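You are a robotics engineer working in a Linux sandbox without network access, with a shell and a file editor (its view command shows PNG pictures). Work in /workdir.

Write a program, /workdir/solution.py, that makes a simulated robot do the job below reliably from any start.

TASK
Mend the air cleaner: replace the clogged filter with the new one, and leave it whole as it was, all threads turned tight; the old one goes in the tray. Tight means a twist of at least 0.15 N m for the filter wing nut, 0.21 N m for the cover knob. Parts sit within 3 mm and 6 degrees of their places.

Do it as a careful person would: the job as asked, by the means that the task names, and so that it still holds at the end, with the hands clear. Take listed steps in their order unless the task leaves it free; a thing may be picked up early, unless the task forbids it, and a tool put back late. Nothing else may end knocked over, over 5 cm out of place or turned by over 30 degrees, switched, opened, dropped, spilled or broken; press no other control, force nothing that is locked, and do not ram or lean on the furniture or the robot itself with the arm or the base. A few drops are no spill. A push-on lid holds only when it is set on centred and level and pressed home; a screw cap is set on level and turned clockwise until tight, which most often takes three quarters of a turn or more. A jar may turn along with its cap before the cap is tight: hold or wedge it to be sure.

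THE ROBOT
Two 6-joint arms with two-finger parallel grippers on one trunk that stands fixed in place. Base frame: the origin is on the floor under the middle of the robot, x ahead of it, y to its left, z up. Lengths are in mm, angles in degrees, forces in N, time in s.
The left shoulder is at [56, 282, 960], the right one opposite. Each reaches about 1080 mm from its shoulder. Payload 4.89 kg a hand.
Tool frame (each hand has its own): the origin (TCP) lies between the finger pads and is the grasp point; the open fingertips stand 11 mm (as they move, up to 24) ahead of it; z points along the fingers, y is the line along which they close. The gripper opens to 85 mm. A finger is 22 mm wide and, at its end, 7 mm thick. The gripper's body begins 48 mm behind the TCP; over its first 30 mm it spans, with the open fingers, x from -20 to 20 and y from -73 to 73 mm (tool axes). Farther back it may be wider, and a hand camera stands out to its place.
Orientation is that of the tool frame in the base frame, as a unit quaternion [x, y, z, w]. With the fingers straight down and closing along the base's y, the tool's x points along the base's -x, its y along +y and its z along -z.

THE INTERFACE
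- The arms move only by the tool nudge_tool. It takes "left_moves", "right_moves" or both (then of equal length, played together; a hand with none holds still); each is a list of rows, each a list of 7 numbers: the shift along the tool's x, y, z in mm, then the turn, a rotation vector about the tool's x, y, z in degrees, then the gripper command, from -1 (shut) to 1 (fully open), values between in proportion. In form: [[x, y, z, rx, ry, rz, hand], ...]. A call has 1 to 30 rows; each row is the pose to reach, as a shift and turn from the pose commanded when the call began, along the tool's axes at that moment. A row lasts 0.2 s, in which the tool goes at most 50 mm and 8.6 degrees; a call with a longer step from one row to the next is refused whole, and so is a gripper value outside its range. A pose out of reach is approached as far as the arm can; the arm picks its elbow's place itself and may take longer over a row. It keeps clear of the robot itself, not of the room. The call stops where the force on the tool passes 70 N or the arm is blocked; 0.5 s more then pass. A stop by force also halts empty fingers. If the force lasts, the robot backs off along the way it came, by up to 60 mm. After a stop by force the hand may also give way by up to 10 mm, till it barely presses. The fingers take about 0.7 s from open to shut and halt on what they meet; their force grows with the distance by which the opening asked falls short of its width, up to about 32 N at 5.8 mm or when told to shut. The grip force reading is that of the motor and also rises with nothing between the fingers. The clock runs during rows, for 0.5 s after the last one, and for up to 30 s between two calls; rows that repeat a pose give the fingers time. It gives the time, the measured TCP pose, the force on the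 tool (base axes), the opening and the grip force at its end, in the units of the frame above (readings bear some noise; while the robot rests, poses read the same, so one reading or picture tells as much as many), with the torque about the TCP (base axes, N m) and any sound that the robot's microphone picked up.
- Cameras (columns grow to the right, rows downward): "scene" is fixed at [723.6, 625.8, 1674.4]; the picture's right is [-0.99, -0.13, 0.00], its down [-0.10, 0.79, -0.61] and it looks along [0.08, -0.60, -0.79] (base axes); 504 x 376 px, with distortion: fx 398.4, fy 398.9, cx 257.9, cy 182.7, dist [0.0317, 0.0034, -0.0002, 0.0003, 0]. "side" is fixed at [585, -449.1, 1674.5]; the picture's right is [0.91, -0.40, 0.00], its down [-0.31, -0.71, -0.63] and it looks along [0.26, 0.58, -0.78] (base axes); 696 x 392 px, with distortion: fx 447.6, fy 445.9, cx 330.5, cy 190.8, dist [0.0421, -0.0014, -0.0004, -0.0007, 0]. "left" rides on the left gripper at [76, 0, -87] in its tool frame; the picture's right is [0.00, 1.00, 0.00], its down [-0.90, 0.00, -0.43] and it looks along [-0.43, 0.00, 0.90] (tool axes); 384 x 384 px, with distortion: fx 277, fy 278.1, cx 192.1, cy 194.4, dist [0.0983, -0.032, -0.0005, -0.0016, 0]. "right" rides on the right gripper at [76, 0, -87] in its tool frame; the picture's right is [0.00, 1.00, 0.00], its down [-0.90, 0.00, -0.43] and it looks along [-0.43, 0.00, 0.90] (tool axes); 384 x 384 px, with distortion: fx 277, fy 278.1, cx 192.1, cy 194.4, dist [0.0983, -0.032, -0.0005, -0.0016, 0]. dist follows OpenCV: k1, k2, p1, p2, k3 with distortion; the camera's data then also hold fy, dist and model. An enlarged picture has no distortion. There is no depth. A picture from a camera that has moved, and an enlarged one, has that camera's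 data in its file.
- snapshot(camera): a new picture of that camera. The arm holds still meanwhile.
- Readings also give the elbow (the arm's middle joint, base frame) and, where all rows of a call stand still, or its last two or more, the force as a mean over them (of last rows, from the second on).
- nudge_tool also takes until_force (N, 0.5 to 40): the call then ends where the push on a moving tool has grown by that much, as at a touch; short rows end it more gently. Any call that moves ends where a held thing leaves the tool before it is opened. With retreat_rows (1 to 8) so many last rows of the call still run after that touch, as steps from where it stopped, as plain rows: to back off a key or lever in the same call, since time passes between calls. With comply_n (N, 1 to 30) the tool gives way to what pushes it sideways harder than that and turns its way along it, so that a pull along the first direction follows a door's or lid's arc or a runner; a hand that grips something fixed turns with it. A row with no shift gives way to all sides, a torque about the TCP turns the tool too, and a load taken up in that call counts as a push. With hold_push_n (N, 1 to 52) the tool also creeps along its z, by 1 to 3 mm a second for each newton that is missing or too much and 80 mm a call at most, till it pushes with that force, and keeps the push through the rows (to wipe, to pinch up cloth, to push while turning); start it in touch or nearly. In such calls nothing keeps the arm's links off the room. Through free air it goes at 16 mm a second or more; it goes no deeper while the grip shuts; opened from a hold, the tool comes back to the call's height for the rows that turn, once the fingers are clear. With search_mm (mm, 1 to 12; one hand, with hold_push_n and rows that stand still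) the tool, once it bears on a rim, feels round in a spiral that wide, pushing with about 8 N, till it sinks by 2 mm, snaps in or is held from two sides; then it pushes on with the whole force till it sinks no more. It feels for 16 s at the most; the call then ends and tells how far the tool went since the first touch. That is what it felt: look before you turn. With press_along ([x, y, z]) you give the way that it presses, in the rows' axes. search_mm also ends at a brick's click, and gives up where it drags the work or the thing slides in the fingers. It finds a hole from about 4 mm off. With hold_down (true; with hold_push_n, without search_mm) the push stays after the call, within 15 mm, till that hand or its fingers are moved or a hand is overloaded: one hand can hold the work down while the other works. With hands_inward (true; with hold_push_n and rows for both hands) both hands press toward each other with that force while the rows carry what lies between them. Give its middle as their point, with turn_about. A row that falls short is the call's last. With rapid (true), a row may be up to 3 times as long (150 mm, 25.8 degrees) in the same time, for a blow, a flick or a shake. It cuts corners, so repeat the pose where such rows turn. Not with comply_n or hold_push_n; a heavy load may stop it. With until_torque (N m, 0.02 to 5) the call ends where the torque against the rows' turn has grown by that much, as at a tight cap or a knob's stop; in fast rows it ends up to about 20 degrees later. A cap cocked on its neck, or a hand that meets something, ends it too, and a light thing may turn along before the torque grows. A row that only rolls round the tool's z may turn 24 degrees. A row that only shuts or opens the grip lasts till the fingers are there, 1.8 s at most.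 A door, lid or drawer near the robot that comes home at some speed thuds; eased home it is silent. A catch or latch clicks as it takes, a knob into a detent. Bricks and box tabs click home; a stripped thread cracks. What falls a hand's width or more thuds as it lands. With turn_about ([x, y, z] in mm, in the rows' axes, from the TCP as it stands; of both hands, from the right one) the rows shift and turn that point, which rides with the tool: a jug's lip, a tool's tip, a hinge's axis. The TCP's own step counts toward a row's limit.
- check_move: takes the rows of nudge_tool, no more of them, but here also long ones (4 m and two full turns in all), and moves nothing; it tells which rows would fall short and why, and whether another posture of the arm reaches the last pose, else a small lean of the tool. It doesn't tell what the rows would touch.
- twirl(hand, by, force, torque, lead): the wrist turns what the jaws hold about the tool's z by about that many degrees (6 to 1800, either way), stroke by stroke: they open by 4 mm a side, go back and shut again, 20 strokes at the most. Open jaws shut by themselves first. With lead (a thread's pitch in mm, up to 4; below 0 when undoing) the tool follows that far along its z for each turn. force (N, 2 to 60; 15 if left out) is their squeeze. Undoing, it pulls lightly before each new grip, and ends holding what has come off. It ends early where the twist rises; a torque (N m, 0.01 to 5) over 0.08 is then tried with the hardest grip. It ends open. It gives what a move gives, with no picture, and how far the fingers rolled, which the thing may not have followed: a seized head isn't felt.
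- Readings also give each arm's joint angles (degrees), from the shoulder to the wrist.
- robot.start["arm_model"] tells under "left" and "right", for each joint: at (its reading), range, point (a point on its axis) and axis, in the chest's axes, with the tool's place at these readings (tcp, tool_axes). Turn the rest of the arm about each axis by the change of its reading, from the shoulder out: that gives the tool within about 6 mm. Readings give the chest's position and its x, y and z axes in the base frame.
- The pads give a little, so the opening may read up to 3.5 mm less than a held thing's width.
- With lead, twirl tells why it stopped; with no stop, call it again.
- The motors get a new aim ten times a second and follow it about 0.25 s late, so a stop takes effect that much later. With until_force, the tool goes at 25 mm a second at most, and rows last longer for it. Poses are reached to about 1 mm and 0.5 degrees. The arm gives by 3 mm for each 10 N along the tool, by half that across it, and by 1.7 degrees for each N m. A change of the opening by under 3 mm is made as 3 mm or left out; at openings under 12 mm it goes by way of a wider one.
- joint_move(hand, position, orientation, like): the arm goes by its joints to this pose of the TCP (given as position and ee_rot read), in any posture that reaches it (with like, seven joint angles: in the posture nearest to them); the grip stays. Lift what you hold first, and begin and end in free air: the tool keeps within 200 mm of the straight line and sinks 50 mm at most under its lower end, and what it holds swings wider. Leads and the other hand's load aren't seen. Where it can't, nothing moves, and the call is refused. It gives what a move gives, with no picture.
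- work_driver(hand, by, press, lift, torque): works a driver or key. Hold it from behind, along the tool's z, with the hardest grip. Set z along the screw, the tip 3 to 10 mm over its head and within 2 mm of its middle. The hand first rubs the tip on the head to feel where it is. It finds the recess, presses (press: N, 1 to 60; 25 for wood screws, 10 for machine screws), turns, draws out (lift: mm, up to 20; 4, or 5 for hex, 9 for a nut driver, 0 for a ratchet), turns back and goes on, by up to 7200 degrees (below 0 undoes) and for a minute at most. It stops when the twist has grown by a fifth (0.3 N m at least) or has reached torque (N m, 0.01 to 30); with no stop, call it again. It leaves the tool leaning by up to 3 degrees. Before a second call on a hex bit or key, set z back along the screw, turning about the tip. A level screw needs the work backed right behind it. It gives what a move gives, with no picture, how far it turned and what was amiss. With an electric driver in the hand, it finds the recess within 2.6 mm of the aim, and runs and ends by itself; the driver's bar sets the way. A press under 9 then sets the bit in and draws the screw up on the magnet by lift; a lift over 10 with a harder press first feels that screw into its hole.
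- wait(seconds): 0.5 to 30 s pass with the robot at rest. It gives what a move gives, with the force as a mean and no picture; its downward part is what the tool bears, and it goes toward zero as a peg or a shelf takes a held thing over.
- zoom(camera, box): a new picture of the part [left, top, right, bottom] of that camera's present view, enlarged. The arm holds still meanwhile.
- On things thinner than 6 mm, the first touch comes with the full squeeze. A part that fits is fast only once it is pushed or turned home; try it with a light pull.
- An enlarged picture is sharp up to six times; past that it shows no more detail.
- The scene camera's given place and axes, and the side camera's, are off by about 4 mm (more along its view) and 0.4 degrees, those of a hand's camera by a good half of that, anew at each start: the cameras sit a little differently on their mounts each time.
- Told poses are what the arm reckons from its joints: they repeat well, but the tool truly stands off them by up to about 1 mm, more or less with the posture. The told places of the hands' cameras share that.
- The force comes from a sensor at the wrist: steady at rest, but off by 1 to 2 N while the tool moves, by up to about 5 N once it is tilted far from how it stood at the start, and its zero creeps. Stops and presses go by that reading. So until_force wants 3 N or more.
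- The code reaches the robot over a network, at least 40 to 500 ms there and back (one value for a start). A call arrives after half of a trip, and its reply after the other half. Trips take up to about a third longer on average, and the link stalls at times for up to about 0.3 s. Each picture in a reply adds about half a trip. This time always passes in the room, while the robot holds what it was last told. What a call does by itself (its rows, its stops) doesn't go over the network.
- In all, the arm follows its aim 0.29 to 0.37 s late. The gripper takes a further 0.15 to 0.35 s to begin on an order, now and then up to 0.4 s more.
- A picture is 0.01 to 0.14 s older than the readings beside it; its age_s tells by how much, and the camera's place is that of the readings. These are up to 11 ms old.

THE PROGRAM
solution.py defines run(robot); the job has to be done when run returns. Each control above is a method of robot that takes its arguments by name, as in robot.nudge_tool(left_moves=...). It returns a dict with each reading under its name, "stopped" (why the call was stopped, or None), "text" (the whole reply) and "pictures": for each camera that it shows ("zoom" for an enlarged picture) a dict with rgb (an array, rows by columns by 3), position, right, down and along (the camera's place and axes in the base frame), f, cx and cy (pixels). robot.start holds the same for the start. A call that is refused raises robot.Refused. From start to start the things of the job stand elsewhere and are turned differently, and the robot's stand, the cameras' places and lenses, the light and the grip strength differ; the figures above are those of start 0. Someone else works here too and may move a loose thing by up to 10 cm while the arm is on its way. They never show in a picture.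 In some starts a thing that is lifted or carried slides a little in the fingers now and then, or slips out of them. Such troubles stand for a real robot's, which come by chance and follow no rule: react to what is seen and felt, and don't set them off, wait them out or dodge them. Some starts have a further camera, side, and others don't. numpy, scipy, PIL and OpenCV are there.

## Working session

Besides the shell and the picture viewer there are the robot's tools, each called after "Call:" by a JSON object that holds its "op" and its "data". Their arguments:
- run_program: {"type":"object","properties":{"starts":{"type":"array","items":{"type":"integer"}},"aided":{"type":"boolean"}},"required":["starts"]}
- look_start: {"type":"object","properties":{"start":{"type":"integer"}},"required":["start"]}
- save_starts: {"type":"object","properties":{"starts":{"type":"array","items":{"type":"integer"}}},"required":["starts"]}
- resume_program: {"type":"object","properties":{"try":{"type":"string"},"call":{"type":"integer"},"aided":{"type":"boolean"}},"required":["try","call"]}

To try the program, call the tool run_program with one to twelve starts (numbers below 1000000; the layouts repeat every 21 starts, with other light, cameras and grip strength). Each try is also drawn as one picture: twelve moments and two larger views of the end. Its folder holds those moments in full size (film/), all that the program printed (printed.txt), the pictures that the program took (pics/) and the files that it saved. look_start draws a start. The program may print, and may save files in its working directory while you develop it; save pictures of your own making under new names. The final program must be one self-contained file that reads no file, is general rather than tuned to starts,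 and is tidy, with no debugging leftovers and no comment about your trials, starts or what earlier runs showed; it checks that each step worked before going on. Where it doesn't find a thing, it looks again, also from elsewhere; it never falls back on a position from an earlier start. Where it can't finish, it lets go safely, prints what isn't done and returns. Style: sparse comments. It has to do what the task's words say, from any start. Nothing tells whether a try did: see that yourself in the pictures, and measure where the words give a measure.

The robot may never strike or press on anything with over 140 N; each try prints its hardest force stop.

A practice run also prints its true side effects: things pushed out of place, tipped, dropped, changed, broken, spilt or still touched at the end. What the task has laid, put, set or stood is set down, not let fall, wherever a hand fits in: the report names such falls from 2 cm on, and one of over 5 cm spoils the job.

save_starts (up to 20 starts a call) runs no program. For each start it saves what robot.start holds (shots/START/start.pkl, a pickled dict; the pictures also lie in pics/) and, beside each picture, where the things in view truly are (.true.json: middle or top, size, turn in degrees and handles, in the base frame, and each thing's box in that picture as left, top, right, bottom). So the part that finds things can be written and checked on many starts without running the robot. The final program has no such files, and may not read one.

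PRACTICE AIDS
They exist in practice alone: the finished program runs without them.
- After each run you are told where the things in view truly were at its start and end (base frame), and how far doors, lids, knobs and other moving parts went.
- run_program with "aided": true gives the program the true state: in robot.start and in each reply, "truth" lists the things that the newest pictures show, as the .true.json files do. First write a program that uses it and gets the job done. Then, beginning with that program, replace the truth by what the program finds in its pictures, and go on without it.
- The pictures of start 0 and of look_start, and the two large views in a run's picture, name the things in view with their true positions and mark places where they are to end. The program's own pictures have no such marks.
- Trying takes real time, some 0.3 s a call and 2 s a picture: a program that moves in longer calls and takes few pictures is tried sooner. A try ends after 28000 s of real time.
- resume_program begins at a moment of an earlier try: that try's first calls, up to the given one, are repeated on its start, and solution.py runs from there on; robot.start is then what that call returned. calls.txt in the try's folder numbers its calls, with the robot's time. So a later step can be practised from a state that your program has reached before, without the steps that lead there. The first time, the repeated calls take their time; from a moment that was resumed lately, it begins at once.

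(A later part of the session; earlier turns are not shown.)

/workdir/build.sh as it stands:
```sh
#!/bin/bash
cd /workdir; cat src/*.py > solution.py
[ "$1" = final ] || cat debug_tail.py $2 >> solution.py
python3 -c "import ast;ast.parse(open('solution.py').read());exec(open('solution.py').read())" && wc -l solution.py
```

```bash
cd /workdir; cat src/40_job.py src/50_steps.py
```

```text
class Workshop:
    """What is known of the bench, and the looking and travelling that every step needs."""

    def __init__(self, robot):
        self.robot = robot
        self.arms = [Arm(robot, 'left'), Arm(robot, 'right')]
        self.fixed = [Camera(robot, name) for name in ('scene', 'side') if name in robot.start['pictures']]
        self.knob = Part('knob', KNOB, 194, 52, (10.6, 10.6, 10.6), thread=6, sweep=135,
                         lies=((90, 0), (34, 0), (180, 0)))
        self.cover = Part('cover', COVER, 112, 82, (63, 55, 19))
        self.nut = Part('wing nut', NUT, 168, 50, (4.5, 12.5, 12.5), thread=6, sweep=90, yaws=range(0, 180, 12),
                        lies=((123, 90), (90, 70), (90, 90), (90, 110)))
        self.old = Part('clogged filter', FILTER, 118, 72, (38, 32, 12))
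        self.new = Part('new filter', FILTER, 118, 72, (38, 32, 12))
        self.tray = Tray('tray', TRAY, range(0, 90, 8))
        self.things = [self.knob, self.cover, self.nut, self.old, self.new, self.tray]
        self.stud, self.heading, self.bumps = np.array([800.0, 0.0, BENCH]), None, []
        self.cells = np.dstack(np.meshgrid(np.arange(400, 1100, 10), np.arange(-900, 900, 10), [0.0]))
        self.bench_seen = np.zeros(self.cells.shape[:2], bool)

    @property
    def table(self):
        return self.stud[2]

    def ranked(self, favourite):
        return sorted(self.arms, key=lambda arm: arm is not favourite)

    def holder(self, part):
        return next((arm for arm in self.arms if arm.held is part), None)

    def obstacles(self, without=None):
        if self.heading is None:
            return np.array([(800, 0, 2000, 0, self.table + 230)])
        engine = ENGINE + [0, 0, 0, self.table, self.table]
        engine[:, :2] = engine[:, :2] @ turned(self.heading)[:2, :2].T + self.stud[:2]
        around = [thing for thing in self.things if thing.pose and not thing.lost and thing is not without]
        return np.vstack([engine] + [thing.cylinders() for thing in around])

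    def route(self, arm, goal, opening=None):
        """The shortest clear way that rises, crosses and sinks; if need be, it turns upright half way."""
        start, balls = arm.stance, np.vstack([arm.balls(), hand_balls(opening)]) if opening else arm.balls()
        if apart(start, goal) < 4 and np.abs(goal - start)[3:].max() < 4:
            return [goal]
        cylinders = np.vstack([self.obstacles(arm.held), (800, 0, 2000, 0, self.table)])
        heights = self.table + np.arange(70, 380, 15)
        tops = [[end] + [raised(end, z - end[2]) for z in heights if z > end[2]] for end in (start, goal)]
        ways = []
        for a, b in itertools.product(*tops):
            x, y, z = *(a + b)[:2] / 2, max(a[2], b[2])
            vias = [[x, y, z], [min(x, self.stud[0] - 150), y, z]]
            high, low = (a, b) if a[2] > b[2] else (b, a)
            brink = np.r_[high[:2] + 60 * unit((low - high)[:2]), high[2:]]
            options = [[a, b], [a, brink, b]] + [[a, np.r_[via, a[3], 0], np.r_[via, b[3], 0], b] for via in vias]
            ways += options[3:] if arm.snagged else options
        reaches = functools.cache(lambda stance: stance == tuple(start) or arm.reaches(np.array(stance)))
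        for way in sorted(ways, key=lambda w: np.linalg.norm(np.diff([start, *w, goal], axis=0)[:, :3], axis=1).sum()):
            if clearance(way, balls, cylinders) > 8 and all(reaches(tuple(stance)) for stance in way):
                path = [stance for a, b in zip(way, way[1:]) for stance in between(a, b, 15)]
                if clearance(path, balls, cylinders) > 8 and all(reaches(tuple(stance)) for stance in path[2::3]):
                    return way + [goal]
        return None

    def travel(self, arm, goal, opening=None, alone=True):
        """Bring the hand to a stance, with the other one out of the way; the jaws are set before it sinks."""
        for other in self.arms:
            if alone and other is not arm and apart(other.stance, other.home) > 20:
                self.travel(other, other.home, alone=False)
        arm.sync()
        way = self.route(arm, np.array(goal, float), opening)
        arm.snagged = False
        if not way:
            raise Mishap('there is no clear way for the arm')
        for stance in way:
            if opening and stance is way[-1]:
                arm.jaws(opening)
            step = 18 if arm.held or apart(stance, arm.stance) < 4 else 35
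            tight = clearance(between(arm.stance, stance, 15), arm.balls(), self.obstacles(arm.held)) < 8
            options = {'until_force': 10} if tight and stance[2] < arm.stance[2] - 5 else {}
            if np.abs(stance - arm.stance).max() > 0.2 and arm.move(stance, step, **options):
                arm.snagged = True
                self.bumps.append(arm.stance)
                raise Mishap('the arm was stopped on its way')

    def note_bench(self, view):
        points = (self.cells + UP * self.table).reshape(-1, 3)
        green = view.shows(points) & (view.tones_at(points)[:, 1] > 0.17)
        self.bench_seen |= green.reshape(self.bench_seen.shape)

    def inspect(self, camera, thing, pose, radius=16, doubt=0):
        """Best pose and quality of the thing in an enlarged picture of that place; doubt is that of its height."""
        shape, foot = thing.shape, thing.shape.foot(pose)
        view = camera.zoom(pose(shape.middle), shape.radius + radius / 2)
        seeds, fits = [pose], []
        for attitude in thing.attitudes():
            rests = [shape.resting(R, foot) for R in attitude]
            seeds += [seed for _, seed in search(view, shape, rests, foot, radius, 4)]
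        for seed in seeds:
            wobble = 6 if 15 < seed.tilt < 165 else 0.1
            fits.append(fit([view], shape, seed, [5, 5, np.clip(doubt, 4, 12), wobble, wobble, 10]))
        pose, quality = max(fits, key=lambda result: result[1])
        if not doubt:
            return slid(pose, pose(shape.middle) - view.position, foot[2] - shape.foot(pose)[2]), quality
        for rise in range(-doubt, doubt + 1, 12) if doubt > 10 else ():
            seed = slid(pose, pose(shape.middle) - view.position, rise)
            fits.append(fit([view], shape, seed, [5, 5, 8, 0.1, 0.1, 10]))
        return max(fits, key=lambda result: result[1])

    def confirm(self, camera, thing, radius=16):
        """Look closely where the thing should be, and correct its pose."""
        pose, quality = self.inspect(camera, thing, thing.pose, radius)
        if quality < (0.33 if apart(pose(thing.shape.middle), thing.middle) < 5 else SURE):
            thing.lost = True
            raise Mishap(f"the {thing.name} isn't where it was")
        thing.pose = pose

    def viewpoints(self, centre):
        """Yields cameras that see the surroundings of centre, bringing a hand's camera about as needed."""
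        yield from [arm.camera for arm in self.arms if apart(arm.stance, arm.home) > 20]
        yield from self.fixed
        for dx, dy, yaw in LOOKOUTS:
            for arm in sorted(self.arms, key=lambda a: (not a.held, apart(a.home, centre + [0, dy, 0]))):
                stances = [np.r_[centre[:2] + [dx - back, dy], self.table + 300, yaw, 0] for back in (0, 50, 100)]
                stance = next((s for s in stances if arm.reaches(s) and self.route(arm, s)), None)
                if stance is not None:
                    self.travel(arm, stance)
                    if not arm.held:
                        arm.jaws(85)
                    yield arm.camera
                    break

    def plausible(self, thing, spot, eye):
        """Whether the thing could be seen at that spot: on the bench, in reach, and not in or behind another."""
        cylinders = self.obstacles(thing) if self.heading is not None else np.zeros((0, 5))
        ray = spot + np.arange(0, 250, 6)[:, None, None] * unit(eye - spot)
        within = (apart(ray, cylinders) < 0.8 * cylinders[:, 2]) & (cylinders[:, 3] < ray[..., 2])
        return (spot[0] > self.stud[0] - 215 and not (within & (ray[..., 2] < cylinders[:, 4])).any()
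                and self.bench_seen[apart(self.cells, spot) < thing.shape.radius + 60].any()
                and any(arm.reaches(np.r_[spot, 0, 45]) for arm in self.arms))

    def find(self, thing, heights=(0,), doubt=0):
        """Look for the thing from place after place; one that has fallen has to show more clearly."""
        shape, best, found = thing.shape, SURE + 0.05, None
        centre, radius = (thing.middle, 300) if thing.pose and not thing.fallen else (self.stud, 700)
        turns = [R for attitude in thing.attitudes() for R in attitude]
        rests = [shape.resting(R, UP * (self.table + height)) for height in heights for R in turns]
        for camera in self.viewpoints(thing.middle if thing.pose else centre):
            view = camera.snapshot()
            self.note_bench(view)
            seeds = [seed for score, seed in search(view, shape, rests, centre, radius, 16) if score > 0.3]
            for seed in [seed for seed in seeds if self.plausible(thing, seed(shape.middle), view.position)][:4]:
                if best < 0.68:
                    pose, quality = self.inspect(camera, thing, seed, 0.4 * shape.radius, doubt)
                    if quality > best and self.plausible(thing, pose(shape.middle), view.position):
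                        best, found, thing.seen_from = quality, pose, view.position
            if found and (best > 0.65 or not thing.fallen):
                break
        if not found:
            trouble, thing.fallen = Unfinished if thing.fallen else Mishap, True
            raise trouble(f"the {thing.name} can't be found")
        thing.pose, thing.lost, thing.on_stud = found, False, False

    def gate(self, part, grasp):
        """Where the hand sets out for a grasp, going in along its fingers."""
        over = part.foot[2] + part.span(UP) - grasp[2] + fingertip(0)
        return backed(grasp, over + 16 + 1.2 * abs(grasp[4]))

    def placing(self, arm, spot):
        """The stance that stands the held part on that spot, as upright as the hold allows."""
        part = arm.held
        tilt, lean = (0, 0) if arm.holds_plainly() else part.righting(arm.hold)
        balls, cylinders, least, best = hand_balls(arm.gap + 22), self.obstacles(part), np.inf, None
        for yaw in (0, 45, -45, 90, -90, 135, -135):
            pose = tool_pose([0, 0, 0, yaw, lean]) @ arm.hold
            down = np.r_[spot - part.shape.foot(pose), yaw, lean]
            out = backed(down, 45 + 1.2 * abs(lean))
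            way = [down, *between(down, raised(down, 100), 25), *between(down, out, 25), raised(out, 50)]
            gap = clearance(way, balls, cylinders)
            cost = (3 * pose.R[0, 2] if tilt > 30 else 0) - min(gap, 12)
            if gap > 0 and cost < least and all(arm.reaches(stance) for stance in (down, raised(down, 100), out)):
                least, best = cost, down
        return best

    def free_spot(self, arm, near, taker):
        """A fresh, roomy place for the held part, well off the table's edges, where the taker reaches it too."""
        part = arm.held
        seen = cv2.morphologyEx(self.bench_seen.astype(np.uint8), cv2.MORPH_CLOSE, np.ones((3, 3)))
        edge = 10 * cv2.distanceTransform(np.pad(seen, 1), cv2.DIST_L2, 5)[1:-1, 1:-1]
        beside = (edge > 40) & (self.cells[..., 0] > self.stud[0] - 135)
        spots, cylinders = self.cells[beside] + UP * self.table, self.obstacles(part)
        gaps = (apart(spots[:, None], cylinders) - cylinders[:, 2]).min(1)
        room = np.min([edge[beside] / 80, gaps / 95, apart(spots, self.stud) / 170, np.ones(len(spots))], axis=0)
        used = sum(apart(spots, spot) < 40 for spot in part.spots)
        for i in np.argsort(apart(spots, near) - 900 * room + 200 * used)[::2]:
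            reached = gaps[i] > 55 and all(taker.reaches(np.r_[spots[i] + UP * z, 0, 0]) for z in (200, 20))
            if reached and self.placing(arm, spots[i]) is not None:
                part.spots.append(spots[i])
                return spots[i]
        raise Unfinished(f'there is no free place for the {part.name}')


class Repair(Workshop):
    def __init__(self, robot):
        super().__init__(robot)
        self.arm, self.asides = None, itertools.cycle((0, 20, -20))

    def survey(self):
        """Find the cleaner, the new filter and the tray, and choose the arm that works on the stud."""
        for arm in self.arms:
            self.travel(arm, [640, 170 * arm.sign, self.table + 410, 0, 0], alone=False)
        cleaner = Thing('air cleaner', CLEANER)
        self.find(cleaner, heights=self.cover.seat + np.array([0, -40, 40]), doubt=36)
        self.stud = cleaner.pose.t - UP * self.cover.seat
        cowl, redness = ring(92, 165) + [155, 0, 0], np.zeros(120)
        for camera in [arm.camera for arm in self.arms] + self.fixed[:1]:
            view = camera.snapshot()
            self.note_bench(view)
            points = np.vstack([Pose(turned(3 * k), self.stud)(cowl) for k in range(120)])
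            redness += (view.shows(points) * np.clip(-view.tones_at(points)[:, 1], 0, 0.6)).reshape(120, -1).sum(1)
        self.heading = 3 * redness.argmax()
        self.seat_parts()
        self.find(self.new)
        self.find(self.tray)
        self.arm = min(self.arms, key=lambda arm: apart(arm.home, self.stud))
        return True

    def seat_parts(self):
        for part in (self.knob, self.cover, self.nut, self.old):
            part.pose, part.lost, part.on_stud = Pose(np.eye(3), self.stud + UP * part.seat), False, True

    def over_stud(self, height, yaw=0):
        return np.r_[self.stud + UP * height, yaw, 0]

    def measure_stud(self):
        """Look at the knob from all round and feel its top; that also calibrates the hand's camera."""
        arm, knob, views, places = self.arm, self.knob, [], []
        top = knob.seat + knob.height
        arm.jaws(85)
        aside = next(self.asides)
        for back, height, yaw in ((70, 110, 0), (0, 50, 120), (0, 50, 0), (0, 50, -120)):
            self.travel(arm, self.over_stud(top + height, yaw + aside) - [back, 0, 0, 0, 0])
            pose, quality = self.inspect(arm.camera, knob, knob.pose, *((30, 24) if back else (16, 0)))
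            if quality < SURE:
                raise Mishap("the knob doesn't show clearly")
            views.append(arm.camera.latest)
            places.append(pose.t)
            if back:
                self.stud = pose.t - UP * knob.seat
                self.seat_parts()
        self.stud[:2] = np.mean(places[1:], axis=0)[:2]
        above = self.over_stud(top + 45, arm.stance[3])
        arm.jaws(0)
        arm.move(above)
        felt = arm.move(raised(above, -45), step=3, until_force=4)
        self.stud[2] = arm.stance[2] - fingertip(0) + 0.4 - top
        arm.move(above)
        if not felt:
            raise Mishap("the knob can't be felt")
        self.seat_parts()
        errors = []
        for view, place in zip(views[1:], places[1:]):
< truncated lines 263-276 >
...he stud, and how high."""
        arm = self.arm
        self.travel(arm, self.over_stud(STUD_TOP + 50))
        arm.jaws(max(arm.opening, part.opening))
        seat = Pose(part.pose.R if part.on_stud else np.eye(3), self.stud + UP * part.seat)
        pose, quality = self.inspect(arm.camera, Thing(part.name, part.shape, part.yaws), seat, 12, 4)
        ray = pose(UP * part.height) - arm.camera.latest.position
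        pose = pose.shifted(ray * [1, 1, 0.3] * (ray[:2] @ (self.stud - pose.t)[:2]) / (ray[:2] @ ray[:2]))
        part.on_stud = (quality > 0.35 and pose.tilt < 10 and apart(pose.t, self.stud) < 2.5
                        and -5 < pose.t[2] - seat.t[2] < 15)
        if part.on_stud:
            part.pose = pose
        part.lost = not part.on_stud
        return part.on_stud

    def relocate(self, thing):
        for arm in self.arms:
            if not arm.held and arm.opening == 0:
                arm.jaws(14)
                arm.move(backed(arm.stance, 40), step=15)
                arm.jaws(70)
        self.robot.wait(seconds=1.5)
        was_over_stud = apart(thing.middle, self.stud) < 40 and thing.middle[2] > self.table + 110
        if not (was_over_stud and self.spot_on_stud(thing)):
            self.find(thing)

    def plan_grasp(self, part, arms):
        """The best arm, grasp and opening; ways on which the hand has met something are shunned."""
        cylinders, least, best = self.obstacles(part), np.inf, None
        wary = 3 * sum(apart(bump, part.middle) < 60 for bump in self.bumps)
        for cost, grasp, opening in sorted(part.grasps(), key=lambda option: option[0]):
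            if cost >= least:
                break
            gate, balls = self.gate(part, grasp), hand_balls(opening)
            way = [grasp] + between(grasp, gate, 15) + [raised(gate, z) for z in (30, 60, 100, 150)]
            closing = np.vstack([pad_balls(width) for width in np.arange(opening, part.width - 6, -10)])
            gap = min(clearance(way, balls, cylinders), clearance([grasp], closing, cylinders) + 2)
            if gap < -3 or headroom(grasp, balls[balls[:, 3] > 20], self.table) < 3:
                continue
            cost += np.interp(gap - min(wary, 9), [-12, -3, 3, 12], [80, 27, 9, 0])
            for bump in self.bumps:
                nearness = (np.array(between(way[-1], gate, 4) + between(gate, grasp, 4)) - bump) / [5, 5, 5, 20, 20]
                cost += 20 * np.exp(-0.5 * (nearness ** 2).sum(1).min())
            for arm, total in zip(arms, (cost, cost + 8)):
                if total < least and arm.reaches(grasp) and arm.reaches(raised(gate, 60)):
                    least, best = total, (arm, grasp, opening)
        if not best:
            part.lost = True
            raise Mishap(f"the {part.name} can't be reached")
        return best

    def pick(self, part, favourite):
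        """Take a loose part from where it rests; gives the arm that holds it."""
        arms = self.ranked(favourite)
        arm, grasp, opening = self.plan_grasp(part, arms)
        for _ in range(3):
            self.travel(arm, self.gate(part, grasp), opening)
            self.confirm(arm.camera, part)
            arm, grasp, opening = self.plan_grasp(part, arms)
            gate = self.gate(part, grasp)
            if np.abs(gate - arm.stance).max() < 20:
                break
        else:
            self.travel(arm, gate, opening)
        arm.jaws(opening)
        arm.sync()
        arm.move(gate)
        try:
            if arm.move(grasp, until_force=5):
                if np.linalg.norm(arm.stance[:3] - grasp[:3]) > (10 if part.height > 30 else 4):
                    raise Mishap(f'the hand met something beside the {part.name}')
                arm.move(backed(arm.stance, 2))
            seen, width = part.pose, part.span(arm.pose.R[:, 1])
            self.confirm(arm.camera, part, 8)
            part.pose = seen
            arm.shut(part, width)
            arm.take(part)
            arm.move(gate, step=12)
        except Mishap:
            self.bumps.append(arm.stance)
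            arm.jaws(opening)
            arm.move(gate, step=12)
            raise
        return arm

    def set_down(self, arm, spot):
        """Put the held part on that spot and look at it."""
        part, down = arm.held, self.placing(arm, spot)
        if down is None:
            raise Mishap(f'the place for the {part.name} is out of reach')
        self.travel(arm, raised(down, 22))
        touched = arm.move(raised(down, -12), step=3, until_force=4)
        if not touched or arm.stance[2] > down[2] + 15:
            arm.move(raised(arm.stance, 40), step=15)
            raise Mishap(f"the {part.name} can't be stood there")
        R, foot = (turned(part.pose.yaw), part.pose.t) if part.pose.tilt < 30 else (part.pose.R, part.foot)
        part.pose = part.shape.resting(R, np.r_[foot[:2], spot[2]])
        arm.release(min(max(part.opening, arm.gap + 20), 84))
        arm.move(self.gate(part, arm.stance), step=15, until_force=15)
        self.confirm(arm.camera, part)

    def fetch(self, part, arm):
        """Bring the part upright into this hand, or else a step nearer to that; tells whether it is there."""
        holder = self.holder(part) or self.pick(part, arm)
        if holder is arm and arm.holds_plainly():
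            return True
        self.set_down(holder, self.free_spot(holder, part.middle, arm))
        return False

    def take_hold(self, part, z, yaw):
        """Shut the jaws round a part on the stud, with the tool at that height and yaw."""
        arm, goal = self.arm, np.r_[self.stud[:2], z, yaw, 0]
        arm.jaws(part.opening)
        arm.sync()
        if arm.move(goal, **({'until_force': 6} if arm.stance[2] > z + 8 else {})):
            part.lost = True
            raise Mishap(f'the hand met something beside the {part.name}')
        if np.abs(arm.pose.t - goal[:3]).max() > 1.2:
            arm.settle(goal)
        arm.shut(part, part.width)

    def first_yaw(self, part, way):
        """Where a first stroke begins that turns the given way: for the nut, in line with its wings."""
        return way * ((way * part.pose.yaw + 130) % 180 - 130) if part.shape is NUT else -way * part.sweep

    def unscrew(self, part, z, yaw):
        arm = self.arm
        for _ in range(int(2 * part.thread * 180 / part.sweep)):
            z += (part.sweep - yaw) / 360
            arm.move(np.r_[self.stud[:2], z, part.sweep, 0])
            turned_at = arm.pose.t[2]
            arm.move(raised(arm.stance, 3), step=1.5)
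            if arm.pose.t[2] > turned_at + 1.7:
                return
            yaw = -part.sweep
            self.take_hold(part, z, yaw)
        raise Unfinished(f"the {part.name} doesn't come undone")

    def lift_off(self, part):
        arm = self.arm
        if part.shape is NUT and not self.spot_on_stud(part):
            raise Mishap("the wing nut doesn't show on the stud")
        z, yaw = part.pose.t[2] + part.grip, self.first_yaw(part, 1)
        self.travel(arm, self.over_stud(STUD_TOP + 45, yaw))
        self.take_hold(part, z, yaw)
        if part.thread:
            self.unscrew(part, z, yaw)
        part.pose = Pose(turned(arm.pose.yaw), arm.pose.t - UP * part.grip)
        arm.take(part)
        if arm.move(self.over_stud(STUD_TOP + 18 + part.grip, arm.stance[3]), until_force=15):
            arm.release(part.opening)
            part.lost = True
            raise Mishap(f'the {part.name} sticks on the stud')

    def check_hold(self, arm):
        """Look how the held part sits in the fingers; tells whether it is fit to go on the stud."""
        part, tool = arm.held, arm.pose
        view = arm.camera.zoom(part.middle, part.shape.radius + 6, part)
        seeds = [part.pose.shifted(slide * tool.R[:, 2]) for slide in (0, -3, 3, -6, 6, 9, 12)]
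        fits = [fit([view], part.shape, seed, [0.3, 0.2, 3, 0.2, 1.5, 10], tool.R) for seed in seeds]
        pose, quality = max(fits, key=lambda result: result[1])
        if quality > SURE:
            part.pose, arm.hold = pose, tool.inverse() @ pose
        return quality > SURE and pose.tilt < 4

    def mount(self, part):
        """Lower the held part over the stud as far as it slides, and let go; tells whether it went."""
        arm = self.arm

        def poised(height):
            stance = self.over_stud(height)
            hole = arm.hold(UP * (0 if part.thread else part.height))
            return np.r_[self.stud[:2] - (tool_pose(stance).R @ hole)[:2], stance[2] + arm.hold.t[2], 0, 0]

        self.travel(arm, poised(STUD_TOP + 20))
        if not self.check_hold(arm):
            return False
        rest = part.seat + part.thread
        arm.settle(poised(STUD_TOP + 8))
        for push in (4, 9):
            if part.pose.t[2] > self.table + rest + 2:
                arm.move(poised(rest - 4), step=4, until_force=push)
        if part.pose.t[2] > self.table + rest + 2:
            arm.play([arm.stance] * 2, hold_push_n=8, search_mm=4)
            arm.sync()
            self.check_hold(arm)
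        if part.pose.t[2] > self.table + rest + 3:
            arm.move(np.r_[arm.stance[:2], poised(STUD_TOP + 20)[2:]], step=10)
            return False
        arm.release(part.opening)
        part.on_stud, part.fallen = True, False
        return True

    def tighten(self, part):
        """Screw the part down till it bears the torque wanted."""
        arm = self.arm
        z, yaw = part.pose.t[2] + part.grip, self.first_yaw(part, -1)
        zero = arm.read('moment')[2]
        for _ in range(int(2 * part.thread * 180 / part.sweep)):
            self.take_hold(part, z, yaw)
            z = max(z - (yaw + part.sweep) / 360, self.table + part.seat + part.grip)
            end, slack, strained = np.r_[self.stud[:2], z - 0.5, -part.sweep, 0], 3, 0
            while arm.stance[3] > end[3] + 1:
                if slack >= 3:
                    slack = 0 if arm.move(end, until_torque=0.15) else slack
                    continue
                arm.move(np.r_[end[:3], max(arm.stance[3] - 6, end[3]), 0])
                twist = arm.read('moment')[2] - zero
                slack, strained = slack + 1 if twist < 0.1 else 0, strained + (twist > 0.7 * TIGHT)
                if twist > TIGHT or strained > 7:
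                    arm.jaws(part.opening)
                    return
            yaw = part.sweep
        arm.jaws(part.opening)
        raise Mishap(f"the {part.name} doesn't get tight")

    def put_aside(self, part):
        """Stand the part at a free place, from the stud or from wherever it has fallen."""
        if part.on_stud:
            self.lift_off(part)
        arm = self.holder(part) or self.pick(part, self.arm)
        dx, dy = {self.knob: (-70, 220), self.nut: (-110, 110)}.get(part, (-20, 320))
        near = self.stud + [dx, dy * arm.sign, 0] if arm is self.arm else part.middle
        self.set_down(arm, self.free_spot(arm, near, self.arm))
        return part.pose.tilt < 15

    def place_in_tray(self, favourite):
        """The arm that reaches into the tray, and the spot nearest to its middle."""
        for shorts, arm in itertools.product(((0, 10), (20, 28)), self.ranked(favourite)):
            for short in shorts:
                spot = self.tray.pose.t + [-short, 0, 4]
                if all(arm.reaches(np.r_[spot + [5, 0, self.old.grip + z], 0, 0]) for z in (0, 110)):
                    return arm, spot
        raise Unfinished("the tray can't be reached")

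    def visit_tray(self, arm, spot):
        self.travel(arm, np.r_[spot + UP * (self.old.grip + 110), 0, 0])
        self.confirm(arm.camera, self.tray, 30)

    def scrap(self, part, tray):
        if part.on_stud:
            self.lift_off(part)
        arm, spot = self.place_in_tray(self.holder(part) or self.arm)
        if not self.fetch(part, arm):
            return False
        self.visit_tray(arm, spot)
        chosen, spot = self.place_in_tray(arm)
        if chosen is not arm:
            return False
        self.set_down(arm, spot)
        self.confirm(arm.camera, tray, 30)
        return tray.holds(part) and part.pose.tilt < 15

    def check_tray(self, part, tray):
        if not self.holder(part):
            arm, spot = self.place_in_tray(self.arm)
            self.visit_tray(arm, spot)
            self.confirm(arm.camera, part)
            if tray.holds(part):
                return True
        return self.scrap(part, tray)

    def install(self, part):
        if not part.on_stud:
            if not self.fetch(part, self.arm):
                return False
            if not self.mount(part):
                self.put_aside(part)
                return False
        if part.thread:
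            self.tighten(part)
        if not self.spot_on_stud(part):
            raise Mishap(f"the {part.name} doesn't show on the stud")
        if part.pose.t[2] > self.table + part.seat + 3.5:
            print(f"The {part.name} doesn't sit home.")
            self.put_aside(part)
            return False
        return True

    def persist(self, step, *things):
        """Repeat a step till it says that it is done; a thing that went astray is looked for first."""
        for _ in range(20):
            try:
                for thing in things:
                    if thing.lost:
                        self.relocate(thing)
                if step(*things):
                    return
            except (Mishap, self.robot.Refused) as mishap:
                print(f'Trying again: {mishap}.')
        raise Unfinished('it went wrong too often')

    def steps(self):
        steps = [('find the things', self.survey), ('measure the stud', self.measure_stud)]
        steps += [(f'take off the {part.name}', self.put_aside, part) for part in (self.knob, self.cover, self.nut)]
        steps += [('put the clogged filter in the tray', self.scrap, self.old, self.tray)]
        steps += [(f'fit the {part.name}', self.install, part) for part in (self.new, self.nut, self.cover, self.knob)]
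        return steps + [('check the tray once more', self.check_tray, self.old, self.tray)]

    def withdraw(self, arm):
        if arm.held:
            self.set_down(arm, self.free_spot(arm, arm.stance, arm))
        arm.jaws(max(arm.opening, min(arm.read('gripper_width') + 20, 85)))
        self.travel(arm, arm.home, alone=False)
        return True


def run(robot):
    repair = Repair(robot)
    steps = repair.steps()
    try:
        while steps:
            repair.persist(*steps[0][1:])
            steps.pop(0)
        print('The air cleaner is whole again, with the new filter; the clogged one is in the tray.')
    except Unfinished as trouble:
        print(f'Stopped: {trouble}. Not done: {", ".join(step[0] for step in steps)}.')
    for arm in repair.arms:
        try:
            repair.persist(functools.partial(repair.withdraw, arm))
        except Unfinished as trouble:
            print(f"The {arm.side} hand couldn't withdraw: {trouble}.")
```

Call:
{"op": "run_program", "data": {"starts": [300,301,302,303,304,305,306,307,308,309,310,311], "aided": true}}

```text
start 300: the program ran to its end; ended at 811 s after 459 calls; force stops 0; side effects: none; picture: runs/031_start300/film.png
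truly, at the start (base frame, mm): new filter middle [753.0, -22.0, 765.0], turned -36.0 degrees; air cleaner cover middle [820.0, 100.0, 893.0], turned -90.0 degrees; cover knob middle [820.0, 100.0, 943.0], turned -90.0 degrees; scrap pan top [860.0, -210.0, 744.0], turned -90.0 degrees
truly, at the end (base frame, mm): new filter middle [820.0, 100.0, 883.0], turned -36.0 degrees; air cleaner cover middle [821.0, 100.0, 893.0], turned -90.0 degrees; cover knob middle [820.0, 100.0, 943.0], turned 8.0 degrees; clogged filter middle [860.0, -208.0, 769.0], turned -90.0 degrees; scrap pan top [860.0, -210.0, 744.0], turned -90.0 degrees
803 The air cleaner is whole again, with the new filter; the clogged one is in the tray.
cpu 15

start 301: the program ran to its end; ended at 1033 s after 500 calls; force stops 0; side effects: none; picture: runs/031_start301/film.png
truly, at the start (base frame, mm): new filter middle [838.0, -19.0, 765.0], turned 30.0 degrees; air cleaner cover middle [820.0, 150.0, 893.0], turned -90.0 degrees; cover knob middle [820.0, 150.0, 943.0], turned -90.0 degrees; scrap pan top [860.0, -160.0, 744.0], turned -90.0 degrees
truly, at the end (base frame, mm): new filter middle [820.0, 150.0, 883.0], turned -19.0 degrees; air cleaner cover middle [820.0, 149.0, 893.0], turned -90.0 degrees; filter wing nut middle [820.0, 150.0, 917.0], turned -37.0 degrees; cover knob middle [820.0, 150.0, 943.0], turned 15.0 degrees; clogged filter middle [862.0, -163.0, 769.0], turned -90.0 degrees; scrap pan top [860.0, -160.0, 744.0], turned -90.0 degrees
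505 Trying again: the new filter slipped out of the fingers.
569 Trying again: the wing nut slipped out of the fingers.
1024 The air cleaner is whole again, with the new filter; the clogged one is in the tray.
cpu 98

start 302: the program ran to its end; ended at 783 s after 431 calls; force stops 0; side effects: none; picture: runs/031_start302/film.png
truly, at the start (base frame, mm): new filter middle [737.0, 94.0, 765.0], turned -59.0 degrees; air cleaner cover middle [820.0, 200.0, 893.0], turned -90.0 degrees; cover knob middle [820.0, 200.0, 943.0], turned -90.0 degrees; scrap pan top [788.0, -35.0, 744.0], turned 161.0 degrees
truly, at the end (base frame, mm): new filter middle [820.0, 199.0, 883.0], turned -59.0 degrees; air cleaner cover middle [820.0, 200.0, 893.0], turned -91.0 degrees; cover knob middle [820.0, 200.0, 943.0], turned 7.0 degrees; clogged filter middle [788.0, -36.0, 769.0], turned -90.0 degrees; scrap pan top [788.0, -35.0, 744.0], turned 161.0 degrees
775 The air cleaner is whole again, with the new filter; the clogged one is in the tray.
cpu 13

start 303: the program ran to its end; ended at 838 s after 454 calls; force stops 0; side effects: none; picture: runs/031_start303/film.png
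truly, at the start (base frame, mm): new filter middle [790.0, 21.0, 765.0], turned 167.0 degrees; air cleaner cover middle [820.0, 100.0, 893.0], turned -90.0 degrees; cover knob middle [820.0, 100.0, 943.0], turned -90.0 degrees; scrap pan top [860.0, -210.0, 744.0], turned -90.0 degrees
truly, at the end (base frame, mm): new filter middle [820.0, 100.0, 883.0], turned 137.0 degrees; air cleaner cover middle [821.0, 100.0, 893.0], turned -90.0 degrees; cover knob middle [820.0, 100.0, 943.0], turned 16.0 degrees; clogged filter middle [862.0, -214.0, 769.0], turned -90.0 degrees; scrap pan top [860.0, -210.0, 744.0], turned -90.0 degrees
829 The air cleaner is whole again, with the new filter; the clogged one is in the tray.
cpu 15

start 304: the program ran to its end; ended at 1022 s after 469 calls; force stops 0; side effects: none; picture: runs/031_start304/film.png
truly, at the start (base frame, mm): new filter middle [667.0, -76.0, 765.0], turned -50.0 degrees; air cleaner cover middle [820.0, 150.0, 893.0], turned -90.0 degrees; cover knob middle [820.0, 150.0, 943.0], turned -90.0 degrees; scrap pan top [864.0, -64.0, 744.0], turned 1.0 degrees
truly, at the end (base frame, mm): new filter middle [820.0, 150.0, 883.0], turned -50.0 degrees; air cleaner cover middle [820.0, 150.0, 893.0], turned -101.0 degrees; cover knob middle [820.0, 150.0, 943.0], turned 15.0 degrees; clogged filter middle [865.0, -66.0, 769.0], turned -83.0 degrees; scrap pan top [864.0, -64.0, 744.0], turned 1.0 degrees
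1010 The air cleaner is whole again, with the new filter; the clogged one is in the tray.
cpu 15

start 305: the program ran to its end; ended at 824 s after 452 calls; force stops 0; side effects: none; picture: runs/031_start305/film.png
truly, at the start (base frame, mm): new filter middle [802.0, 2.0, 765.0], turned 4.0 degrees; air cleaner cover middle [820.0, 50.0, 893.0], turned -90.0 degrees; cover knob middle [820.0, 50.0, 943.0], turned -90.0 degrees; scrap pan top [676.0, -172.0, 744.0], turned -176.0 degrees
truly, at the end (base frame, mm): new filter middle [820.0, 50.0, 883.0], turned -42.0 degrees; air cleaner cover middle [821.0, 49.0, 893.0], turned -90.0 degrees; cover knob middle [820.0, 50.0, 943.0], turned 13.0 degrees; clogged filter middle [677.0, -171.0, 769.0], turned -90.0 degrees; scrap pan top [676.0, -172.0, 744.0], turned -176.0 degrees
816 The air cleaner is whole again, with the new filter; the clogged one is in the tray.
cpu 15

start 306: the program ran to its end; ended at 770 s after 460 calls; force stops 0; side effects: none; picture: runs/031_start306/film.png
truly, at the start (base frame, mm): new filter middle [750.0, 206.0, 765.0], turned 71.0 degrees; air cleaner cover middle [820.0, 200.0, 893.0], turned -90.0 degrees; cover knob middle [820.0, 200.0, 943.0], turned -90.0 degrees; scrap pan top [744.0, -37.0, 744.0], turned -112.0 degrees
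truly, at the end (base frame, mm): new filter middle [820.0, 200.0, 883.0], turned 72.0 degrees; air cleaner cover middle [821.0, 200.0, 893.0], turned -89.0 degrees; filter wing nut middle [820.0, 200.0, 917.0], turned 139.0 degrees; cover knob middle [820.0, 200.0, 943.0], turned 8.0 degrees; clogged filter middle [744.0, -36.0, 769.0], turned -90.0 degrees; scrap pan top [744.0, -37.0, 744.0], turned -112.0 degrees
435 Trying again: the wing nut isn't where it was.
763 The air cleaner is whole again, with the new filter; the clogged one is in the tray.
cpu 14

start 307: the program ran to its end; ended at 815 s after 449 calls; force stops 0; side effects: none; picture: runs/031_start307/film.png
truly, at the start (base frame, mm): new filter middle [743.0, 33.0, 765.0], turned 56.0 degrees; air cleaner cover middle [820.0, 150.0, 893.0], turned -90.0 degrees; cover knob middle [820.0, 150.0, 943.0], turned -90.0 degrees; scrap pan top [766.0, -136.0, 744.0], turned -110.0 degrees
truly, at the end (base frame, mm): new filter middle [820.0, 150.0, 883.0], turned 55.0 degrees; air cleaner cover middle [820.0, 150.0, 893.0], turned -90.0 degrees; cover knob middle [820.0, 150.0, 943.0], turned 13.0 degrees; clogged filter middle [757.0, -137.0, 769.0], turned -90.0 degrees; scrap pan top [766.0, -136.0, 744.0], turned -110.0 degrees
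806 The air cleaner is whole again, with the new filter; the clogged one is in the tray.
cpu 13

start 308: the program ran to its end; ended at 957 s after 485 calls; force stops 0; side effects: none; picture: runs/031_start308/film.png
truly, at the start (base frame, mm): new filter middle [751.0, 36.0, 765.0], turned -178.0 degrees; air cleaner cover middle [820.0, 150.0, 893.0], turned -90.0 degrees; cover knob middle [820.0, 150.0, 943.0], turned -90.0 degrees; scrap pan top [825.0, -94.0, 744.0], turned -13.0 degrees
truly, at the end (base frame, mm): new filter middle [820.0, 150.0, 883.0], turned -178.0 degrees; air cleaner cover middle [819.0, 149.0, 893.0], turned -76.0 degrees; cover knob middle [820.0, 150.0, 943.0], turned 12.0 degrees; clogged filter middle [824.0, -95.0, 769.0], turned -84.0 degrees; scrap pan top [825.0, -94.0, 744.0], turned -13.0 degrees
401 Trying again: the wing nut slipped out of the fingers.
432 Trying again: the wing nut slipped out of the fingers.
764 Trying again: the cover slipped out of the fingers.
948 The air cleaner is whole again, with the new filter; the clogged one is in the tray.
cpu 46

start 309: the program ran to its end; ended at 844 s after 465 calls; force stops 0; side effects: none; picture: runs/031_start309/film.png
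truly, at the start (base frame, mm): new filter middle [727.0, 99.0, 765.0], turned 163.0 degrees; air cleaner cover middle [820.0, 150.0, 893.0], turned -90.0 degrees; cover knob middle [820.0, 150.0, 943.0], turned -90.0 degrees; scrap pan top [860.0, -160.0, 744.0], turned -90.0 degrees
truly, at the end (base frame, mm): new filter middle [820.0, 150.0, 883.0], turned 164.0 degrees; air cleaner cover middle [821.0, 151.0, 893.0], turned -90.0 degrees; cover knob middle [820.0, 150.0, 943.0], turned 6.0 degrees; clogged filter middle [859.0, -161.0, 769.0], turned -89.0 degrees; scrap pan top [860.0, -160.0, 744.0], turned -90.0 degrees
836 The air cleaner is whole again, with the new filter; the clogged one is in the tray.
cpu 15

start 310: the program ran to its end; ended at 776 s after 446 calls; force stops 0; side effects: none; picture: runs/031_start310/film.png
truly, at the start (base frame, mm): new filter middle [792.0, -50.0, 765.0], turned 176.0 degrees; air cleaner cover middle [820.0, 150.0, 893.0], turned -90.0 degrees; cover knob middle [820.0, 150.0, 943.0], turned -90.0 degrees; scrap pan top [860.0, -160.0, 744.0], turned -90.0 degrees
truly, at the end (base frame, mm): new filter middle [820.0, 149.0, 883.0], turned -168.0 degrees; air cleaner cover middle [821.0, 150.0, 893.0], turned -90.0 degrees; cover knob middle [820.0, 150.0, 943.0], turned 15.0 degrees; clogged filter middle [859.0, -162.0, 769.0], turned -90.0 degrees; scrap pan top [860.0, -160.0, 744.0], turned -90.0 degrees
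768 The air cleaner is whole again, with the new filter; the clogged one is in the tray.
cpu 15

start 311: the program ran to its end; ended at 934 s after 461 calls; force stops 0; side effects: none; picture: runs/031_start311/film.png
truly, at the start (base frame, mm): new filter middle [784.0, -10.0, 765.0], turned -85.0 degrees; air cleaner cover middle [820.0, 150.0, 893.0], turned -90.0 degrees; cover knob middle [820.0, 150.0, 943.0], turned -90.0 degrees; scrap pan top [860.0, -160.0, 744.0], turned -90.0 degrees
truly, at the end (base frame, mm): new filter middle [820.0, 151.0, 883.0], turned -85.0 degrees; air cleaner cover middle [821.0, 150.0, 893.0], turned -90.0 degrees; cover knob middle [820.0, 150.0, 943.0], turned 11.0 degrees; clogged filter middle [859.0, -158.0, 769.0], turned -90.0 degrees; scrap pan top [860.0, -160.0, 744.0], turned -90.0 degrees
923 The air cleaner is whole again, with the new filter; the clogged one is in the tray.
cpu 14
```

```bash
cd /workdir; cat x_lie.py; cat x_drop.py; cat debug_tail.py; ./build.sh dev x_lie.py; ls runs | tail -30
```

```text
import random
_mount0 = Repair.mount
_LIE = dict(rng=None)
def _tipping(self, part):
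    D = _LIE; arm = self.arm
    if D['rng'] is None:
        D['rng'] = random.Random(int(abs(self.robot.start['right_position'][1]) * 1000) + 1)
        D['left'] = ['wing nut', D['rng'].choice(['knob', 'cover', 'new filter'])]
    rng = D['rng']
    if part.name not in D['left']: return _mount0(self, part)
    D['left'].remove(part.name)
    for _ in range(300):
        s = np.r_[self.stud + [rng.uniform(-110, 10), arm.sign * rng.uniform(50, 220), rng.uniform(45, 70) + (40 if part.height > 30 else 0)], rng.uniform(-130, 130), -66]
        if clearance([s, raised(s, 40), raised(s, 80), raised(s, 130)], np.vstack([arm.balls(), hand_balls(70)]), self.obstacles(part)) > 12 and arm.reaches(s) and self.route(arm, s): break
    else: return _mount0(self, part)
    self.travel(arm, s)
    arm.held = None; arm.jaws(min(85, arm.gap + 25)); _say('DROP', part.name, part.middle)
    self.robot.wait(seconds=1.0); arm.move(raised(arm.stance, 130)); arm.move(np.r_[arm.stance[:3] + [0, 0, 40], arm.stance[3], 0])
    arm.held = part; arm.jaws(0)
Repair.mount = _tipping

import random
_play0 = Arm.play
_DROP = dict(rng=None, left=None)
def _dropping(self, stances, **k):
    import inspect as _i
    D = _DROP
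    if D['rng'] is None:
        D['rng'] = random.Random(int(abs(self.robot.start['right_position'][1]) * 1000) + 3)
        D['left'] = D['rng'].sample(['knob', 'cover', 'wing nut', 'clogged filter', 'new filter'], 2)
    rng = D['rng']
    names = [f.function for f in _i.stack()[:12]]
    if self.held and 'travel' in names and len(stances) >= 3 and self.held.name in D['left'] and rng.random() < 0.5:
        n = rng.randrange(1, len(stances))
        D['left'].remove(self.held.name)
        part = self.held; self.held = None
        _play0(self, stances[:max(1, n - 1)])
        self.opening = min(85, self.gap + 8)
        _play0(self, stances[max(1, n - 1):n + 1])
        part.pose = self.pose @ self.hold
        _say('DROP', part.name, part.middle)
        self.robot.wait(seconds=1.0)
        self.held = part; self.opening = 0
        return _play0(self, [self.stance])
    return _play0(self, stances, **k)
Arm.play = _dropping


# ---------------------------------------------------------------- development only
import pickle, time, traceback
np.set_printoptions(suppress=True, precision=1, linewidth=170)
_LOG, _OUT, _NOW = [], [], [0.0, {}]
_TN = {'knob': 'cover knob', 'cover': 'air cleaner cover', 'wing nut': 'filter wing nut', 'air cleaner': 'air cleaner cover'}
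def _say(*a): _OUT.append(f'{_NOW[0]:6.1f} ' + ' '.join(str(x) for x in a))
_print = print
def print(*a): _say('PRINT', *a); _print(round(_NOW[0]), *a)
def _truth(thing):
    t = _NOW[1].get(_TN.get(thing.name, thing.name)) or (thing.name == 'tray' and _NOW[1].get('scrap pan'))
    return '' if not t else f"true {t.get('centre') or t.get('top')} yaw {t.get('yaw')} tilt {t.get('tilt')}"
def _wrap(cls, name, after=None):
    f = getattr(cls, name)
    def g(self, *a, **k):
        d = ' '.join(getattr(x, 'name', None) or getattr(x, 'side', None) or str(np.round(x, 1) if isinstance(x, (np.ndarray, float)) else '') for x in a)
        if not after: _say('>', name, d)
        r = f(self, *a, **k)
        if after: after(self, r, *a, **k)
        return r
    setattr(cls, name, g)
def _inspected(self, r, camera, thing, pose, *a, **k):
    _LOG.append(dict(tag='inspect', name=thing.name, pic=camera.latest.picture, lens=camera.lens, screens=camera.latest.screens, seed=tuple(pose), pose=tuple(r[0]), q=r[1], time=_NOW[0], truth=dict(_NOW[1]), args=a))
    _say(f'  inspect#{len(_LOG)-1}', camera.name, thing.name, r[0](thing.shape.middle), 'yaw', round(r[0].yaw), 'tilt', round(r[0].tilt), 'moved', r[0].t - pose.t, 'q', round(r[1], 2), _truth(thing))
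def _held(self, r, arm):
    c = arm.camera
    _LOG.append(dict(tag='hold', name=arm.held.name, pic=c.latest.picture, lens=c.lens, screens=c.latest.screens, pose=tuple(arm.held.pose), q=float(r), time=_NOW[0], truth=dict(_NOW[1])))
    _say(f'  hold#{len(_LOG)-1}', r, arm.hold.t, 'tilt', round(arm.held.pose.tilt, 1), arm.held.middle, _truth(arm.held))
def _snapped(self, r):
    _LOG.append(dict(tag='snap', name=self.name, pic=r.picture, lens=self.lens, screens=r.screens, time=_NOW[0], truth=dict(_NOW[1])))
    _say(f'  snap#{len(_LOG)-1}', self.name)
def _played(self, r, stances, **k):
    _say('    play', self.side[0], len(stances), stances[-1], 'at', self.pose.t, round(self.pose.yaw), 'w', self.read('gripper_width'), 'Fz', self.read('force')[2], 'Mz', self.read('moment')[2], self.read('force')[:2], k or '', (self.reading['stopped'] or '')[:60] if r else '')
    if 'search_mm' in k: _say('      ', self.reading['text'][-300:].replace(chr(10), ' | ')); _print(round(_NOW[0]), 'searched', self.held.name)
for _n in ('find', 'free_spot'): _wrap(Workshop, _n)
for _n in ('measure_stud', 'spot_on_stud', 'pick', 'set_down', 'lift_off', 'mount', 'tighten', 'withdraw', 'relocate'): _wrap(Repair, _n)
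_wrap(Workshop, 'inspect', _inspected); _wrap(Repair, 'check_hold', _held); _wrap(Camera, 'snapshot', _snapped); _wrap(Arm, 'play', _played)
_wrap(Repair, 'measure_stud', lambda s, r: _say('STUD', s.stud, s.heading, np.round(s.arm.camera.lens, 2).tolist()))
_wrap(Repair, 'plan_grasp', lambda s, r, p, a: _say('  PLAN', p.name, 'tilt', round(p.pose.tilt), r[0].side, r[1], round(r[2])))
_wrap(Repair, 'tighten', lambda s, r, p: _say('TIGHT', p.name))
class _Robot:
    def __init__(s, r): s._r, s.start, s.Refused = r, r.start, r.Refused
    def __getattr__(s, n):
        def call(**k):
            out = getattr(s._r, n)(**k)
            _NOW[0] = out.get('time', _NOW[0])
            if out.get('truth'): _NOW[1] = {t['name']: t for t in out['truth']}
            return out
        return call
_run = run
def run(robot):
    try: _run(_Robot(robot))
    except Exception: _print(traceback.format_exc()[-900:])
    finally:
        _print('cpu', round(time.process_time()))
        pickle.dump(_LOG, open('log.pkl', 'wb')); open('trace.txt', 'w').write('\n'.join(_OUT) + '\n')
1332 solution.py
029_start207
029_start208
029_start209
029_start210
029_start211
029_start212
030_start0
030_start11
030_start13
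030_start19
030_start2
030_start201
030_start205
030_start207
030_start3
030_start5
030_start6
030_start7
031_start300
031_start301
031_start302
031_start303
031_start304
031_start305
031_start306
031_start307
031_start308
031_start309
031_start310
031_start311
```

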